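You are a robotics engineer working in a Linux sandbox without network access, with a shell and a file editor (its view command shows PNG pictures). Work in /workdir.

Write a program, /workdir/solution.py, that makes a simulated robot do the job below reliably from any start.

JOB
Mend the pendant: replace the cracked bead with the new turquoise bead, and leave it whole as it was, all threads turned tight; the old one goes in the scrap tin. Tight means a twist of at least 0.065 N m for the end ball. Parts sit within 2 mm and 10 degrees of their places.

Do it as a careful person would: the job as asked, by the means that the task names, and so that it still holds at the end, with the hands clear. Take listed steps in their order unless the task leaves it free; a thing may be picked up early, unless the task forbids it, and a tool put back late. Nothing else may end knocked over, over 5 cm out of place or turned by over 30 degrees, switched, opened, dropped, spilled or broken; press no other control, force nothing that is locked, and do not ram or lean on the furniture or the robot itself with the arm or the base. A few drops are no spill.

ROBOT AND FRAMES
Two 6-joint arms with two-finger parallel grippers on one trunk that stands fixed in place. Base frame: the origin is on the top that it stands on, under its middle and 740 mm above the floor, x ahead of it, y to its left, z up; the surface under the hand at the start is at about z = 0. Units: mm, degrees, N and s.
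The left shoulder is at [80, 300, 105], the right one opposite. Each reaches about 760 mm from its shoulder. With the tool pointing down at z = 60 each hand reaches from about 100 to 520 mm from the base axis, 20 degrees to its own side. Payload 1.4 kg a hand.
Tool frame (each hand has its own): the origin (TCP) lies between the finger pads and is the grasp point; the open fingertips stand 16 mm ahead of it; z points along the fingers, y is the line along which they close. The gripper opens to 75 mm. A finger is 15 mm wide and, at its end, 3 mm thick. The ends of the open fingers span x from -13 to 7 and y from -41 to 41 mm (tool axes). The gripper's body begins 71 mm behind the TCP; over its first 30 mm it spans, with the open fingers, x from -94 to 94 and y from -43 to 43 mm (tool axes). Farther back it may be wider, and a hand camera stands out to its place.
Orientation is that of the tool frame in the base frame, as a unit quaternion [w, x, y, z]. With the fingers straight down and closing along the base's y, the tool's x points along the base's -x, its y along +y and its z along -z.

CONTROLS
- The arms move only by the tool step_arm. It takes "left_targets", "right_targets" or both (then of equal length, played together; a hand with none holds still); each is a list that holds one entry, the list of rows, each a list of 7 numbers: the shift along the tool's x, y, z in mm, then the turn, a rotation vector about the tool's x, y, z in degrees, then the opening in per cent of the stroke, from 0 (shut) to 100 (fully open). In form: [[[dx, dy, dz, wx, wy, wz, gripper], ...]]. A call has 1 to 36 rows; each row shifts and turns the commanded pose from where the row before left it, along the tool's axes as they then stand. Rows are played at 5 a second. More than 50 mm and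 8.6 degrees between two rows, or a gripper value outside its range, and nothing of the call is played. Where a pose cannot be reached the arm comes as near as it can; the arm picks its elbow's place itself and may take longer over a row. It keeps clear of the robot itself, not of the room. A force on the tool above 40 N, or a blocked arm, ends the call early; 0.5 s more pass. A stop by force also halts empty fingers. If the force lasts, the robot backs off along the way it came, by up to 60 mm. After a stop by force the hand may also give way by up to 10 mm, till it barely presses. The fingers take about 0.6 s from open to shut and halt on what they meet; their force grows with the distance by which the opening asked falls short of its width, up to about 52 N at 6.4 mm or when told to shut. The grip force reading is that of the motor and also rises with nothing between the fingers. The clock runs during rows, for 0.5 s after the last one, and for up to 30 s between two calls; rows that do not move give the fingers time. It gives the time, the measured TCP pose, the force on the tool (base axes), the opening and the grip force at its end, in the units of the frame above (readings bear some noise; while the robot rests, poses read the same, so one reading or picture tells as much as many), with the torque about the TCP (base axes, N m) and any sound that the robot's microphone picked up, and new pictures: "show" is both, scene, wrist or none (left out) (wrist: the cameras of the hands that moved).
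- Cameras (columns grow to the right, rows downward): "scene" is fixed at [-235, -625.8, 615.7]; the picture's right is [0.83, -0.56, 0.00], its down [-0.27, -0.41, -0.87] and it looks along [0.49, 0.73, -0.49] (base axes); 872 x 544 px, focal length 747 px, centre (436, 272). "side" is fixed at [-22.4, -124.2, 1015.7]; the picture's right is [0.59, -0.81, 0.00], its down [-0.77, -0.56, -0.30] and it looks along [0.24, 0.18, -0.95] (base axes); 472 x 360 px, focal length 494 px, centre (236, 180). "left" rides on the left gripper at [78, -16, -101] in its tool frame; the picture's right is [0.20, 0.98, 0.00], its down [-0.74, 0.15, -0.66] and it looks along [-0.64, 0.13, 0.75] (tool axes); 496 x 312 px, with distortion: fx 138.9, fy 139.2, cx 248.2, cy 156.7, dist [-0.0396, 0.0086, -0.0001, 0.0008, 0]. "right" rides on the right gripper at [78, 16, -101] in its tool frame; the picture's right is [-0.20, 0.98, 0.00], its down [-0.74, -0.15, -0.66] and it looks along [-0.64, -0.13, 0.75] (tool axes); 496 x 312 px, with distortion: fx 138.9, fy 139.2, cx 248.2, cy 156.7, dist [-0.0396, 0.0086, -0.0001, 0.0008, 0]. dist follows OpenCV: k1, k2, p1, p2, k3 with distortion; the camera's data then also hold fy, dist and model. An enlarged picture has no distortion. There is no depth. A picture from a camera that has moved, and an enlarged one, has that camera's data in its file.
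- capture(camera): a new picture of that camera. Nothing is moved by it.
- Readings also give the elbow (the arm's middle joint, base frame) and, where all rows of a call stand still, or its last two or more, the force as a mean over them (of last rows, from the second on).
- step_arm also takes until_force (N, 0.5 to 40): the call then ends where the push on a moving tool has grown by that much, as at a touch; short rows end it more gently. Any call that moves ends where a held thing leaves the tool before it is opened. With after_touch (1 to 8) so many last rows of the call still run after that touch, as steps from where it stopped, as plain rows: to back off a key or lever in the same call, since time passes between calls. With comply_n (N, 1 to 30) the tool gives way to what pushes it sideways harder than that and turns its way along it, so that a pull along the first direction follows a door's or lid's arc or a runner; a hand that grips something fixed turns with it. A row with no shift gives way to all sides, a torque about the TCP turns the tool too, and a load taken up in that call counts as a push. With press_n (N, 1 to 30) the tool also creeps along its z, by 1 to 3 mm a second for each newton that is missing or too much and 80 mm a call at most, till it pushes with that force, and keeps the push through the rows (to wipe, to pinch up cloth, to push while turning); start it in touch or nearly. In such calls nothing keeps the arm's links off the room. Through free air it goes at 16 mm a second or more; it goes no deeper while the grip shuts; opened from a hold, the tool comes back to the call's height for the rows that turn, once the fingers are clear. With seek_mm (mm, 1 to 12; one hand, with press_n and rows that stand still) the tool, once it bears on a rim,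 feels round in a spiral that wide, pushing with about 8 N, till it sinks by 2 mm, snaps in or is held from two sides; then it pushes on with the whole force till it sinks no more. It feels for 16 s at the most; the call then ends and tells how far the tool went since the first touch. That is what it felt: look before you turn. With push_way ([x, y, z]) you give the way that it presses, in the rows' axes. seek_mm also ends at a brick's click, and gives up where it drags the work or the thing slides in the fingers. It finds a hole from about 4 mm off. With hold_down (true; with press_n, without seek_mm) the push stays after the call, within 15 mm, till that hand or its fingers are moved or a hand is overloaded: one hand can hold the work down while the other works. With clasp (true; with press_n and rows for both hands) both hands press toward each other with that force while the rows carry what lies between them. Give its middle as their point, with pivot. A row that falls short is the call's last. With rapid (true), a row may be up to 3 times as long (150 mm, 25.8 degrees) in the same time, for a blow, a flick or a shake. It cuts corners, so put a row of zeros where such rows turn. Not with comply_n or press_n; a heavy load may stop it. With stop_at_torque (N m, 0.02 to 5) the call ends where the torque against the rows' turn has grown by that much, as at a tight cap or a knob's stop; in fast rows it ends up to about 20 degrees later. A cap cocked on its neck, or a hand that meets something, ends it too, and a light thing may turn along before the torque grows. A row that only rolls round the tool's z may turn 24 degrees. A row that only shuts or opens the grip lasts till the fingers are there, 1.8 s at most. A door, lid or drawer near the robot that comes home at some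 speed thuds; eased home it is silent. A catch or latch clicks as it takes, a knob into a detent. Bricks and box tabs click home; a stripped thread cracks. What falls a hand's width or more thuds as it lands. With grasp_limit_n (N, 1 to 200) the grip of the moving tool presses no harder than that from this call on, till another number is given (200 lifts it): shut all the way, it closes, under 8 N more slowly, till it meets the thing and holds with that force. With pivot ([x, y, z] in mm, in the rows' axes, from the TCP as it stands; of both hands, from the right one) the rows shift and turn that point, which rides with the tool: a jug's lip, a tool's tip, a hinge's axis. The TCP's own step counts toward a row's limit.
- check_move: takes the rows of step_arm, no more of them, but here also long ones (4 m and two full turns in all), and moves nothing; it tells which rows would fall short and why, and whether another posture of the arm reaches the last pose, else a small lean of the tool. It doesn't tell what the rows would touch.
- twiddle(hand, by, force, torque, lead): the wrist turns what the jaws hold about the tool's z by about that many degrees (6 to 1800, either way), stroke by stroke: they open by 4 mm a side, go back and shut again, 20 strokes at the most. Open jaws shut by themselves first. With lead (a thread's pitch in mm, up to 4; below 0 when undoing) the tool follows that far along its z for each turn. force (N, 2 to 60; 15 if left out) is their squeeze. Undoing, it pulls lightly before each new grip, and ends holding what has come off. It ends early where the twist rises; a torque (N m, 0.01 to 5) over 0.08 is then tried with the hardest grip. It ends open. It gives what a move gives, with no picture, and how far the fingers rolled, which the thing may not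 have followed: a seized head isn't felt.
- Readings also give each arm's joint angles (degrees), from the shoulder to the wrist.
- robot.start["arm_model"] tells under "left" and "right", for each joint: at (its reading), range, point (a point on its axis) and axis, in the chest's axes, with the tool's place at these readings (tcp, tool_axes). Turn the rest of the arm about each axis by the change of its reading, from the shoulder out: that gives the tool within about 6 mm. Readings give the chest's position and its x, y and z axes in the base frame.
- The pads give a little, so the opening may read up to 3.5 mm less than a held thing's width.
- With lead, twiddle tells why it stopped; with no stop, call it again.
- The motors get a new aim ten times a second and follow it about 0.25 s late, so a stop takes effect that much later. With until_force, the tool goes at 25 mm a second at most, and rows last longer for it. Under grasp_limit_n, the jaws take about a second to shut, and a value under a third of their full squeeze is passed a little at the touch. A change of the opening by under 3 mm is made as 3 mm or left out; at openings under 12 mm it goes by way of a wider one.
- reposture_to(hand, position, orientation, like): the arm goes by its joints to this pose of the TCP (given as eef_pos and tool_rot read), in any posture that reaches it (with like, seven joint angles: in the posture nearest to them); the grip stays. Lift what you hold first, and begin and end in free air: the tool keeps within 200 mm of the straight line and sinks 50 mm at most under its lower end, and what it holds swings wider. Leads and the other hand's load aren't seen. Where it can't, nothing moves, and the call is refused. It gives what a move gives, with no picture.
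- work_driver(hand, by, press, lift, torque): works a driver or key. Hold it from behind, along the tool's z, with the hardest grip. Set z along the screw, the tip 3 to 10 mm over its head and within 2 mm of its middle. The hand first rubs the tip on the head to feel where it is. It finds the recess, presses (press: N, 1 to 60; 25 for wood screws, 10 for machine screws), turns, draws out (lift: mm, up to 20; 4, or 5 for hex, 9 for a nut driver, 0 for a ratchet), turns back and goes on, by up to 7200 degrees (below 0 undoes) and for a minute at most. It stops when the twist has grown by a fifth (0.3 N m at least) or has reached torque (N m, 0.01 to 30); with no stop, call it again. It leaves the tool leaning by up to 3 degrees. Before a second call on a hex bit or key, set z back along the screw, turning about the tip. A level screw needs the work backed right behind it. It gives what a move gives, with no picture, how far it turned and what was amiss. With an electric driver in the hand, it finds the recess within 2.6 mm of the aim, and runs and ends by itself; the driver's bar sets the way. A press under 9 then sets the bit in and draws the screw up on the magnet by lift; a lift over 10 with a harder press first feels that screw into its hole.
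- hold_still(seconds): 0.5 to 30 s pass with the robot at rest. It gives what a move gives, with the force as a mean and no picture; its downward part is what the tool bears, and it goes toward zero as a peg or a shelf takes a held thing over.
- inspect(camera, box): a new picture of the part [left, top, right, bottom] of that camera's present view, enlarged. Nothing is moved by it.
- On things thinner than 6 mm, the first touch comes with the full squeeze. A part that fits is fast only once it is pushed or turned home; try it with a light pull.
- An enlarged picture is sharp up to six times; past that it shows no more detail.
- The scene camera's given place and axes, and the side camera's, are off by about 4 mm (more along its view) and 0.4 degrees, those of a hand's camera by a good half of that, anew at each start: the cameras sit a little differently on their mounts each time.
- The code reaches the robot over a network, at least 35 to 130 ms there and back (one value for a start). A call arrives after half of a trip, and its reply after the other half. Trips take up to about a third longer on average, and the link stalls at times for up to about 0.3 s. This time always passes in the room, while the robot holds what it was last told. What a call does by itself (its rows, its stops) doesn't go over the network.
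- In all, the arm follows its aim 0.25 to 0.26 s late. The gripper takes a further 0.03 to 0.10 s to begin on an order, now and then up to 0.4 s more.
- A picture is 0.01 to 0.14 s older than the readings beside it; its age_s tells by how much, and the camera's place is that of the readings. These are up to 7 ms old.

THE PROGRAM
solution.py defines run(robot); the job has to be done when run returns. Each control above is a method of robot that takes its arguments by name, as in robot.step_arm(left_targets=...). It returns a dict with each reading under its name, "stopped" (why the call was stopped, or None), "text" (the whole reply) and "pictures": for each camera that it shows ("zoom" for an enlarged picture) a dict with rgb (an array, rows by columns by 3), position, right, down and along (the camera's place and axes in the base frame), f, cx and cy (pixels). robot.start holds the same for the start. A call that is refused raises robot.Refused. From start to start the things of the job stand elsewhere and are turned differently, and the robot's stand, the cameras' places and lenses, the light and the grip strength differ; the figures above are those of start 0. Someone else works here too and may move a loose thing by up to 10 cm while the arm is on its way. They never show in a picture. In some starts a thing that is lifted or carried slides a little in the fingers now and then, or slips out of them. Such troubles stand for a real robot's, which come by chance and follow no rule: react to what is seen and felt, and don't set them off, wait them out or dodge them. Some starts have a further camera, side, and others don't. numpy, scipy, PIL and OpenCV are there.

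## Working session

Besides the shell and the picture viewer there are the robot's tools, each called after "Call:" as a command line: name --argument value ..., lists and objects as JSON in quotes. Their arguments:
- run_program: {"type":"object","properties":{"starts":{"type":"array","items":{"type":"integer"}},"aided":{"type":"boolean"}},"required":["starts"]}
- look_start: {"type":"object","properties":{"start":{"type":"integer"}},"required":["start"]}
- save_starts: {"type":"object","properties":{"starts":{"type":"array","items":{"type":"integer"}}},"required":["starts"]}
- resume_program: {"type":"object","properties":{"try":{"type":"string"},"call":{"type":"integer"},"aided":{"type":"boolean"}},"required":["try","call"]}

Start 0 reads:
time: 0.0
left_eef_pos: [394.1, 296.5, 116.6]
left_tool_rot: [-0.014, -0.002, 1.0, -0.003]
left_ft_force: [-0.2, 0.1, -1.0]
left_torque: [0.0, -0.01, -0.01]
left_finger_gap: 75.0
left_grip_force: 0.1
left_joint angles: [0.4, 25.3, 0.0, 75.8, 80.5, 89.7, 0.6]
left_elbow: [193.0, 298.8, 344.0]
right_eef_pos: [397.2, -296.0, 120.5]
right_tool_rot: [-0.014, 0.0, 1.0, 0.003]
right_ft_force: [-0.2, 0.1, -0.5]
right_torque: [0.02, -0.02, 0.0]
right_finger_gap: 75.0
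right_grip_force: 0.1
right_joint angles: [0.4, 26.1, 0.0, 73.7, 81.8, 89.6, 0.4]
right_elbow: [195.8, -299.0, 342.0]
chest position: [0.0, -0.1, 105.0]
chest axes: [[1.0, 0.0, 0.0], [0.0, 1.0, 0.0], [0.0, 0.0, 1.0]]
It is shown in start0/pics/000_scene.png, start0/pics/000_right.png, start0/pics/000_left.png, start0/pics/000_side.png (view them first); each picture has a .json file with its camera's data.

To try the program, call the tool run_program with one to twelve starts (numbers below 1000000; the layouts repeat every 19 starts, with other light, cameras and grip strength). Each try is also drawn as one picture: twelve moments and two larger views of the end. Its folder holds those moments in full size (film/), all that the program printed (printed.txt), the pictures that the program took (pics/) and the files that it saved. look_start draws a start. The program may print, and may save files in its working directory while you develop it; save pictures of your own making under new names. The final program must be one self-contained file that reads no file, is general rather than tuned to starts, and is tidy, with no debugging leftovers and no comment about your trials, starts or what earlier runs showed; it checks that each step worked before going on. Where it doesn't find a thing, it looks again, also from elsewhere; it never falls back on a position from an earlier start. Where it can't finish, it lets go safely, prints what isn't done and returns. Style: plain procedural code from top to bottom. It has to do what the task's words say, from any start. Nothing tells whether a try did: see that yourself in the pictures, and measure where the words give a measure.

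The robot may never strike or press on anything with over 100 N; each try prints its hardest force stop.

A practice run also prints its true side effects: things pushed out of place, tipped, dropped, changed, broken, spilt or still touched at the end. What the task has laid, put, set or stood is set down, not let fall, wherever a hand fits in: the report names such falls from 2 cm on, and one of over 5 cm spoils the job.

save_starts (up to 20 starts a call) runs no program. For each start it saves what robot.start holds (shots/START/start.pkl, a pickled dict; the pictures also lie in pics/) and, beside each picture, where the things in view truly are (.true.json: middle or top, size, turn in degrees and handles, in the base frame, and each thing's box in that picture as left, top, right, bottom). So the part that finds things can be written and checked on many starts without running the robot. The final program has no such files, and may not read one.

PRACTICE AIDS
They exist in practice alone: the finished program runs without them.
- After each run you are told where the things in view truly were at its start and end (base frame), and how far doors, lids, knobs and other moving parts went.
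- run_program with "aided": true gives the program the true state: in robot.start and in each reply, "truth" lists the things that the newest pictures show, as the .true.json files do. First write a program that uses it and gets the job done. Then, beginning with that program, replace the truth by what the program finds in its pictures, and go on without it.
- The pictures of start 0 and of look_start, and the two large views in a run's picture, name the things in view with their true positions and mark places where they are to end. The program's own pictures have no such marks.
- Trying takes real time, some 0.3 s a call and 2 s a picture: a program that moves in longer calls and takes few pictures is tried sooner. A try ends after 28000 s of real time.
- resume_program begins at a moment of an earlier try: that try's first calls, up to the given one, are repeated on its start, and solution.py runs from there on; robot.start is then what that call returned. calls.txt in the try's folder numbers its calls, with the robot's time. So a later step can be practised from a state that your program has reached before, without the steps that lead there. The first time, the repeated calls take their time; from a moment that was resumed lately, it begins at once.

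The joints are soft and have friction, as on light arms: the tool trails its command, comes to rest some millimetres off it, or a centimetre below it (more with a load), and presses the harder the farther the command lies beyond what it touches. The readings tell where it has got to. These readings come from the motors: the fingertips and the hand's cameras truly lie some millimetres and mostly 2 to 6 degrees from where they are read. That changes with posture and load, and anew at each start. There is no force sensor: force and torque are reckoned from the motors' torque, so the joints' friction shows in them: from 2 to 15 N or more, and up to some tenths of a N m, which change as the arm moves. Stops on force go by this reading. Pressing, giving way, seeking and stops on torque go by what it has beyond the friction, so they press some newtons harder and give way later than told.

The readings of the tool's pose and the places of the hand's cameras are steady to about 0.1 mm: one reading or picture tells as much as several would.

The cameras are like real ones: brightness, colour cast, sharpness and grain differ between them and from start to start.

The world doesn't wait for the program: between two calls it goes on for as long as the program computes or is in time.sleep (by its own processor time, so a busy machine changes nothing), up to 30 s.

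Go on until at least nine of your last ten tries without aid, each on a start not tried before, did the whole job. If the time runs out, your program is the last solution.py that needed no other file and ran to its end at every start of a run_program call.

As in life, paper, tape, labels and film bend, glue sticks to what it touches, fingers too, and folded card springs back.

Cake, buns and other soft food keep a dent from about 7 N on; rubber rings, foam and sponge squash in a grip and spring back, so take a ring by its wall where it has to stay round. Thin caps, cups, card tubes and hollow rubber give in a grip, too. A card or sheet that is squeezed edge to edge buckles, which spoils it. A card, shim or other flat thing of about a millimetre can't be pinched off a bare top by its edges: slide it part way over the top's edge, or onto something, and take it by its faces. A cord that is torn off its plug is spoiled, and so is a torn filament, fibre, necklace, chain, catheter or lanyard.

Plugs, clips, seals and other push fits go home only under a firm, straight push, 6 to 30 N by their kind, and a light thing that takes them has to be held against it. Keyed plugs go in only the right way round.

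```bash
cd /workdir; ls -laR . | head -50; cat start0/pics/*.json; nproc; python3 -V
```

```text
.:
total 16
drwxr-xr-x  4 agent agent 4096 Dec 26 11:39 .
drwxr-xr-x 22 root  root  4096 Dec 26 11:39 ..
drwxr-xr-x  2 agent agent 4096 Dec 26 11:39 pics
drwxr-xr-x  3 agent agent 4096 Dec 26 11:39 start0

./pics:
total 8
drwxr-xr-x 2 agent agent 4096 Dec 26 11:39 .
drwxr-xr-x 4 agent agent 4096 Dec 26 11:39 ..

./start0:
total 12
drwxr-xr-x 3 agent agent 4096 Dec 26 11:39 .
drwxr-xr-x 4 agent agent 4096 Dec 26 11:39 ..
drwxr-xr-x 2 agent agent 4096 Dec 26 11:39 pics

./start0/pics:
total 1416
drwxr-xr-x 2 agent agent   4096 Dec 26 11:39 .
drwxr-xr-x 3 agent agent   4096 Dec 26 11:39 ..
-rw-r--r-- 1 agent agent    274 Jan  1  1970 000_left.json
-rw-r--r-- 1 agent agent 201376 Jan  1  1970 000_left.png
-rw-r--r-- 1 agent agent    276 Jan  1  1970 000_right.json
-rw-r--r-- 1 agent agent 216998 Jan  1  1970 000_right.png
-rw-r--r-- 1 agent agent    195 Jan  1  1970 000_scene.json
-rw-r--r-- 1 agent agent 704797 Jan  1  1970 000_scene.png
-rw-r--r-- 1 agent agent    196 Jan  1  1970 000_side.json
-rw-r--r-- 1 agent agent 293670 Jan  1  1970 000_side.png
{"position": [319.1, 281.1, 219.0], "right": [-0.2058, 0.9786, 0.0007], "down": [0.7558, 0.1585, 0.6354], "along": [0.6217, 0.1313, -0.7722], "f": 138.9, "cx": 248.2, "cy": 156.7, "fy": 139.2, "dist": [-0.0396, 0.0086, -0.0001, 0.0008, 0], "model": "radial", "age_s": 0.037}{"position": [322.2, -280.5, 223.2], "right": [0.2033, 0.9791, 0.0014], "down": [0.7558, -0.1579, 0.6354], "along": [0.6224, -0.1281, -0.7722], "f": 138.9, "cx": 248.2, "cy": 156.7, "fy": 139.2, "dist": [-0.0396, 0.0086, -0.0001, 0.0008, 0], "model": "radial", "age_s": 0.045}{"position": [-235.0, -625.8, 615.7], "right": [0.8314, -0.5557, 0.0], "down": [-0.271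, -0.4054, -0.873], "along": [0.4852, 0.7258, -0.4876], "f": 747.3, "cx": 436.0, "cy": 272.0, "age_s": 0.066}{"position": [-22.4, -124.2, 1015.7], "right": [0.5888, -0.8083, 0.0], "down": [-0.771, -0.5616, -0.3002], "along": [0.2427, 0.1768, -0.9539], "f": 494.5, "cx": 236.0, "cy": 180.0, "age_s": 0.107}2
Python 3.13.15
```

View /workdir/start0/pics/000_scene.png

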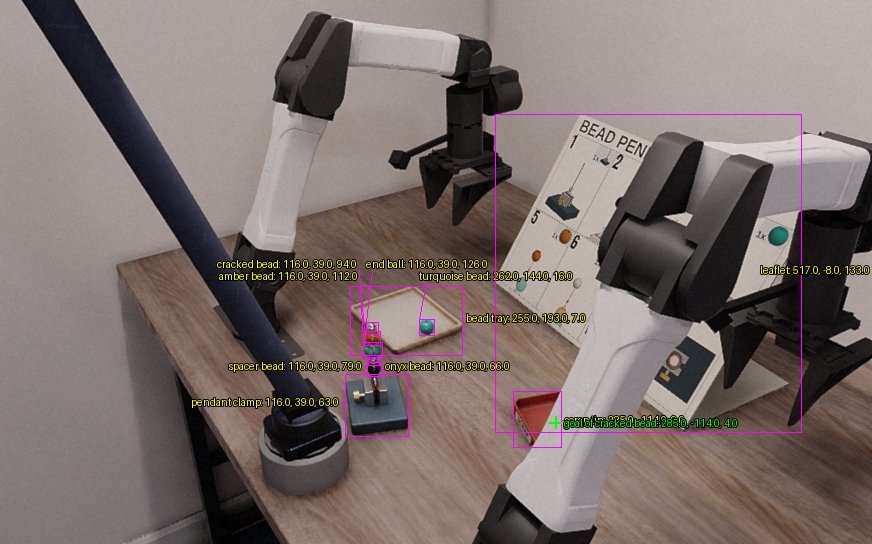

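View /workdir/start0/pics/000_right.png

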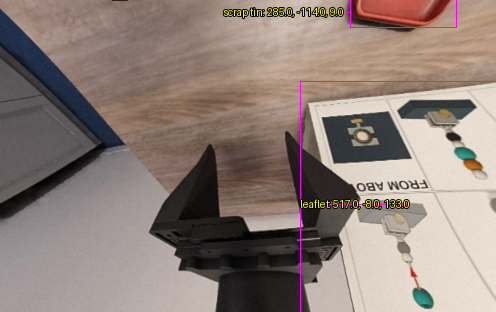

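View /workdir/start0/pics/000_left.png

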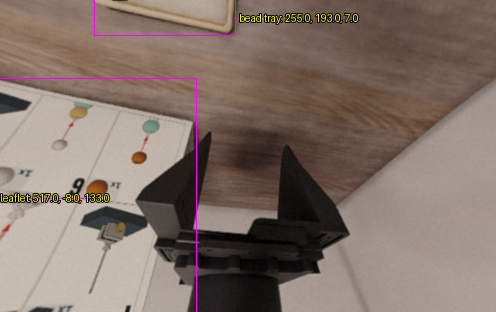

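View /workdir/start0/pics/000_side.png

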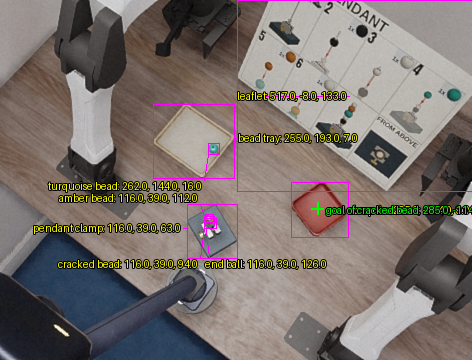

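Call:
save_starts --starts '[0,1,2,3,4,5,6,7,8,9,10,11,12,13,14,15,16,17,18]'

```text
shots/0: start.pkl, pics/000_scene.true.json, pics/000_right.true.json, pics/000_left.true.json, pics/000_side.true.json
shots/1: start.pkl, pics/000_scene.true.json, pics/000_right.true.json, pics/000_left.true.json, pics/000_side.true.json
shots/2: start.pkl, pics/000_scene.true.json, pics/000_right.true.json, pics/000_left.true.json, pics/000_side.true.json
shots/3: start.pkl, pics/000_scene.true.json, pics/000_right.true.json, pics/000_left.true.json, pics/000_side.true.json
shots/4: start.pkl, pics/000_scene.true.json, pics/000_right.true.json, pics/000_left.true.json, pics/000_side.true.json
shots/5: start.pkl, pics/000_scene.true.json, pics/000_right.true.json, pics/000_left.true.json, pics/000_side.true.json
shots/6: start.pkl, pics/000_scene.true.json, pics/000_right.true.json, pics/000_left.true.json, pics/000_side.true.json
shots/7: start.pkl, pics/000_scene.true.json, pics/000_right.true.json, pics/000_left.true.json, pics/000_side.true.json
shots/8: start.pkl, pics/000_scene.true.json, pics/000_right.true.json, pics/000_left.true.json, pics/000_side.true.json
shots/9: start.pkl, pics/000_scene.true.json, pics/000_right.true.json, pics/000_left.true.json, pics/000_side.true.json
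shots/10: start.pkl, pics/000_scene.true.json, pics/000_right.true.json, pics/000_left.true.json, pics/000_side.true.json
shots/11: start.pkl, pics/000_scene.true.json, pics/000_right.true.json, pics/000_left.true.json, pics/000_side.true.json
shots/12: start.pkl, pics/000_scene.true.json, pics/000_right.true.json, pics/000_left.true.json, pics/000_side.true.json
shots/13: start.pkl, pics/000_scene.true.json, pics/000_right.true.json, pics/000_left.true.json, pics/000_side.true.json
shots/14: start.pkl, pics/000_scene.true.json, pics/000_right.true.json, pics/000_left.true.json, pics/000_side.true.json
shots/15: start.pkl, pics/000_scene.true.json, pics/000_right.true.json, pics/000_left.true.json, pics/000_side.true.json
shots/16: start.pkl, pics/000_scene.true.json, pics/000_right.true.json, pics/000_left.true.json, pics/000_side.true.json
shots/17: start.pkl, pics/000_scene.true.json, pics/000_right.true.json, pics/000_left.true.json, pics/000_side.true.json
shots/18: start.pkl, pics/000_scene.true.json, pics/000_right.true.json, pics/000_left.true.json, pics/000_side.true.json
```

```bash
cd /workdir; cat shots/0/pics/000_scene.true.json; echo; python3 -c "
import pickle
s=pickle.load(open('shots/0/start.pkl','rb'))
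for k,v in s.items():
    if k=='pictures':
        for c,p in v.items(): print(c,{a:(b if a!='rgb' else b.shape) for a,b in p.items()})
    else: print(k,':',v)
"
```

```text
{"time_s": 0.0, "things": [{"name": "pendant clamp", "centre": [116.0, 39.0, 63.0], "size": [90.0, 70.0, 125.0], "yaw": -113.0, "tilt": 0, "foot_top_z": [0.0, 125.0], "box": [345, 374, 408, 436]}, {"name": "onyx bead", "centre": [116.0, 39.0, 66.0], "size": [18.0, 17.0, 15.0], "yaw": -113.0, "tilt": 0, "foot_top_z": [58.0, 73.0], "box": [367, 362, 381, 376]}, {"name": "spacer bead", "centre": [116.0, 39.0, 79.0], "size": [14.0, 13.0, 12.0], "yaw": -113.0, "tilt": 0, "foot_top_z": [73.0, 85.0], "box": [368, 357, 379, 365]}, {"name": "turquoise bead", "centre": [262.0, 144.0, 16.0], "size": [23.0, 22.0, 19.0], "yaw": 157.0, "tilt": 0, "foot_top_z": [6.0, 25.0], "box": [419, 319, 434, 335]}, {"name": "amber bead", "centre": [116.0, 39.0, 112.0], "size": [19.0, 18.0, 16.0], "yaw": -113.0, "tilt": 0, "foot_top_z": [104.0, 120.0], "box": [364, 331, 380, 345]}, {"name": "end ball", "centre": [116.0, 39.0, 126.0], "size": [14.0, 14.0, 13.0], "yaw": -113.0, "tilt": 0, "foot_top_z": [120.0, 132.0], "box": [366, 322, 378, 334]}, {"name": "cracked bead", "centre": [116.0, 39.0, 94.0], "size": [23.0, 22.0, 19.0], "yaw": -113.0, "tilt": 0, "foot_top_z": [85.0, 104.0], "box": [363, 342, 382, 359]}, {"name": "scrap tin", "top": [285.0, -114.0, 4.0], "size": [84.0, 84.0], "yaw": -109.0}, {"name": "bead tray", "centre": [255.0, 193.0, 7.0], "size": [140.0, 120.0, 13.0], "yaw": -90.0, "tilt": 0, "foot_top_z": [0.0, 13.0], "box": [350, 286, 462, 355]}, {"name": "scrap tin", "centre": [285.0, -114.0, 9.0], "size": [90.0, 90.0, 18.0], "yaw": -109.0, "tilt": 0, "foot_top_z": [0.0, 18.0], "box": [513, 391, 561, 447]}, {"name":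 "leaflet", "centre": [517.0, -8.0, 133.0], "size": [420.0, 193.0, 265.0], "yaw": -95.0, "tilt": 0, "foot_top_z": [0.0, 265.0], "box": [495, 114, 801, 432]}]}
stopped : None
text : time: 0.0
left_eef_pos: [394.1, 296.5, 116.6]
left_tool_rot: [-0.014, -0.002, 1.0, -0.003]
left_ft_force: [-0.2, 0.1, -1.0]
left_torque: [0.0, -0.01, -0.01]
left_finger_gap: 75.0
left_grip_force: 0.1
left_joint angles: [0.4, 25.3, 0.0, 75.8, 80.5, 89.7, 0.6]
left_elbow: [193.0, 298.8, 344.0]
right_eef_pos: [397.2, -296.0, 120.5]
right_tool_rot: [-0.014, 0.0, 1.0, 0.003]
right_ft_force: [-0.2, 0.1, -0.5]
right_torque: [0.02, -0.02, 0.0]
right_finger_gap: 75.0
right_grip_force: 0.1
right_joint angles: [0.4, 26.1, 0.0, 73.7, 81.8, 89.6, 0.4]
right_elbow: [195.8, -299.0, 342.0]
chest position: [0.0, -0.1, 105.0]
chest axes: [[1.0, 0.0, 0.0], [0.0, 1.0, 0.0], [0.0, 0.0, 1.0]]
time : 0.0
left_eef_pos : [394.1, 296.5, 116.6]
left_tool_rot : [-0.014, -0.002, 1.0, -0.003]
left_ft_force : [-0.2, 0.1, -1.0]
left_torque : [0.0, -0.01, -0.01]
left_finger_gap : 75.0
left_grip_force : 0.1
left_joint angles : [0.4, 25.3, 0.0, 75.8, 80.5, 89.7, 0.6]
left_elbow : [193.0, 298.8, 344.0]
right_eef_pos : [397.2, -296.0, 120.5]
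right_tool_rot : [-0.014, 0.0, 1.0, 0.003]
right_ft_force : [-0.2, 0.1, -0.5]
right_torque : [0.02, -0.02, 0.0]
right_finger_gap : 75.0
right_grip_force : 0.1
right_joint angles : [0.4, 26.1, 0.0, 73.7, 81.8, 89.6, 0.4]
right_elbow : [195.8, -299.0, 342.0]
chest position : [0.0, -0.1, 105.0]
chest axes : [[1.0, 0.0, 0.0], [0.0, 1.0, 0.0], [0.0, 0.0, 1.0]]
scene {'position': array([-235. , -625.8,  615.7]), 'right': array([ 0.8314, -0.5557,  0.    ]), 'down': array([-0.271 , -0.4054, -0.873 ]), 'along': array([ 0.4852,  0.7258, -0.4876]), 'f': 747.3, 'cx': 436.0, 'cy': 272.0, 'age_s': 0.066, 'rgb': (544, 872, 3)}
right {'position': array([ 322.2, -280.5,  223.2]), 'right': array([0.2033, 0.9791, 0.0014]), 'down': array([ 0.7558, -0.1579,  0.6354]), 'along': array([ 0.6224, -0.1281, -0.7722]), 'f': 138.9, 'cx': 248.2, 'cy': 156.7, 'fy': 139.2, 'dist': array([-0.0396,  0.0086, -0.0001,  0.0008,  0.    ]), 'model': 'radial', 'age_s': 0.045, 'rgb': (312, 496, 3)}
left {'position': array([319.1, 281.1, 219. ]), 'right': array([-2.058e-01,  9.786e-01,  7.000e-04]), 'down': array([0.7558, 0.1585, 0.6354]), 'along': array([ 0.6217,  0.1313, -0.7722]), 'f': 138.9, 'cx': 248.2, 'cy': 156.7, 'fy': 139.2, 'dist': array([-0.0396,  0.0086, -0.0001,  0.0008,  0.    ]), 'model': 'radial', 'age_s': 0.037, 'rgb': (312, 496, 3)}
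side {'position': array([ -22.4, -124.2, 1015.7]), 'right': array([ 0.5888, -0.8083,  0.    ]), 'down': array([-0.771 , -0.5616, -0.3002]), 'along': array([ 0.2427,  0.1768, -0.9539]), 'f': 494.5, 'cx': 236.0, 'cy': 180.0, 'age_s': 0.107, 'rgb': (360, 472, 3)}
arm_model : {'left': {'at': [0.4, 25.31, 0.0, 75.78, 80.52, 89.71, 0.58], 'range': [[-148.0, 173.0], [-88.0, 118.0], [0.0, 0.0], [2.0, 175.0], [-88.0, 88.0], [2.0, 178.0], [-118.0, 118.0]], 'point': [[60.0, 300.0, -40.9], [80.0, 299.8, 0.0], [80.0, 299.8, 0.0], [192.9, 299.0, 238.7], [444.8, 297.3, 250.5], [482.2, 297.1, 175.4], [441.7, 297.2, 141.2]], 'axis': [[0.0, 0.0, -1.0], [0.007, 1.0, 0.0], [0.0, 0.0, 0.0], [0.007, 1.0, 0.0], [0.007, 1.0, 0.0], [0.9996, -0.007, -0.028], [0.0281, 0.0048, 0.9996]], 'slides': [False, False, False, False, False, False, False], 'tcp': [394.1, 296.4, 11.5], 'tool_axes': [[-0.9996, -0.0032, 0.0281], [-0.0033, 1.0, -0.0048], [-0.0281, -0.0048, -0.9996]]}, 'right': {'at': [0.42, 26.1, 0.0, 73.72, 81.77, 89.57, 0.42], 'range': [[-148.0, 173.0], [-88.0, 118.0], [0.0, 0.0], [2.0, 175.0], [-88.0, 88.0], [2.0, 178.0], [-118.0, 118.0]], 'point': [[60.0, -300.0, -40.9], [80.0, -299.8, 0.0], [80.0, -299.8, 0.0], [196.2, -299.0, 237.1], [447.8, -297.1, 254.4], [485.2, -296.9, 179.4], [444.8, -296.9, 145.2]], 'axis': [[0.0, 0.0, 1.0], [-0.0074, 1.0, 0.0], [0.0, 0.0, 0.0], [-0.0074, 1.0, 0.0], [-0.0074, 1.0, 0.0], [-0.9996, -0.0074, 0.0276], [-0.0277, 0.0073, -0.9996]], 'slides': [False, False, False, False, False, False, False], 'tcp': [397.2, -295.9, 15.5], 'tool_axes': [[-0.9996, 0.0, 0.0277], [0.0002, 1.0, 0.0073], [-0.0277, 0.0073, -0.9996]]}}
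```

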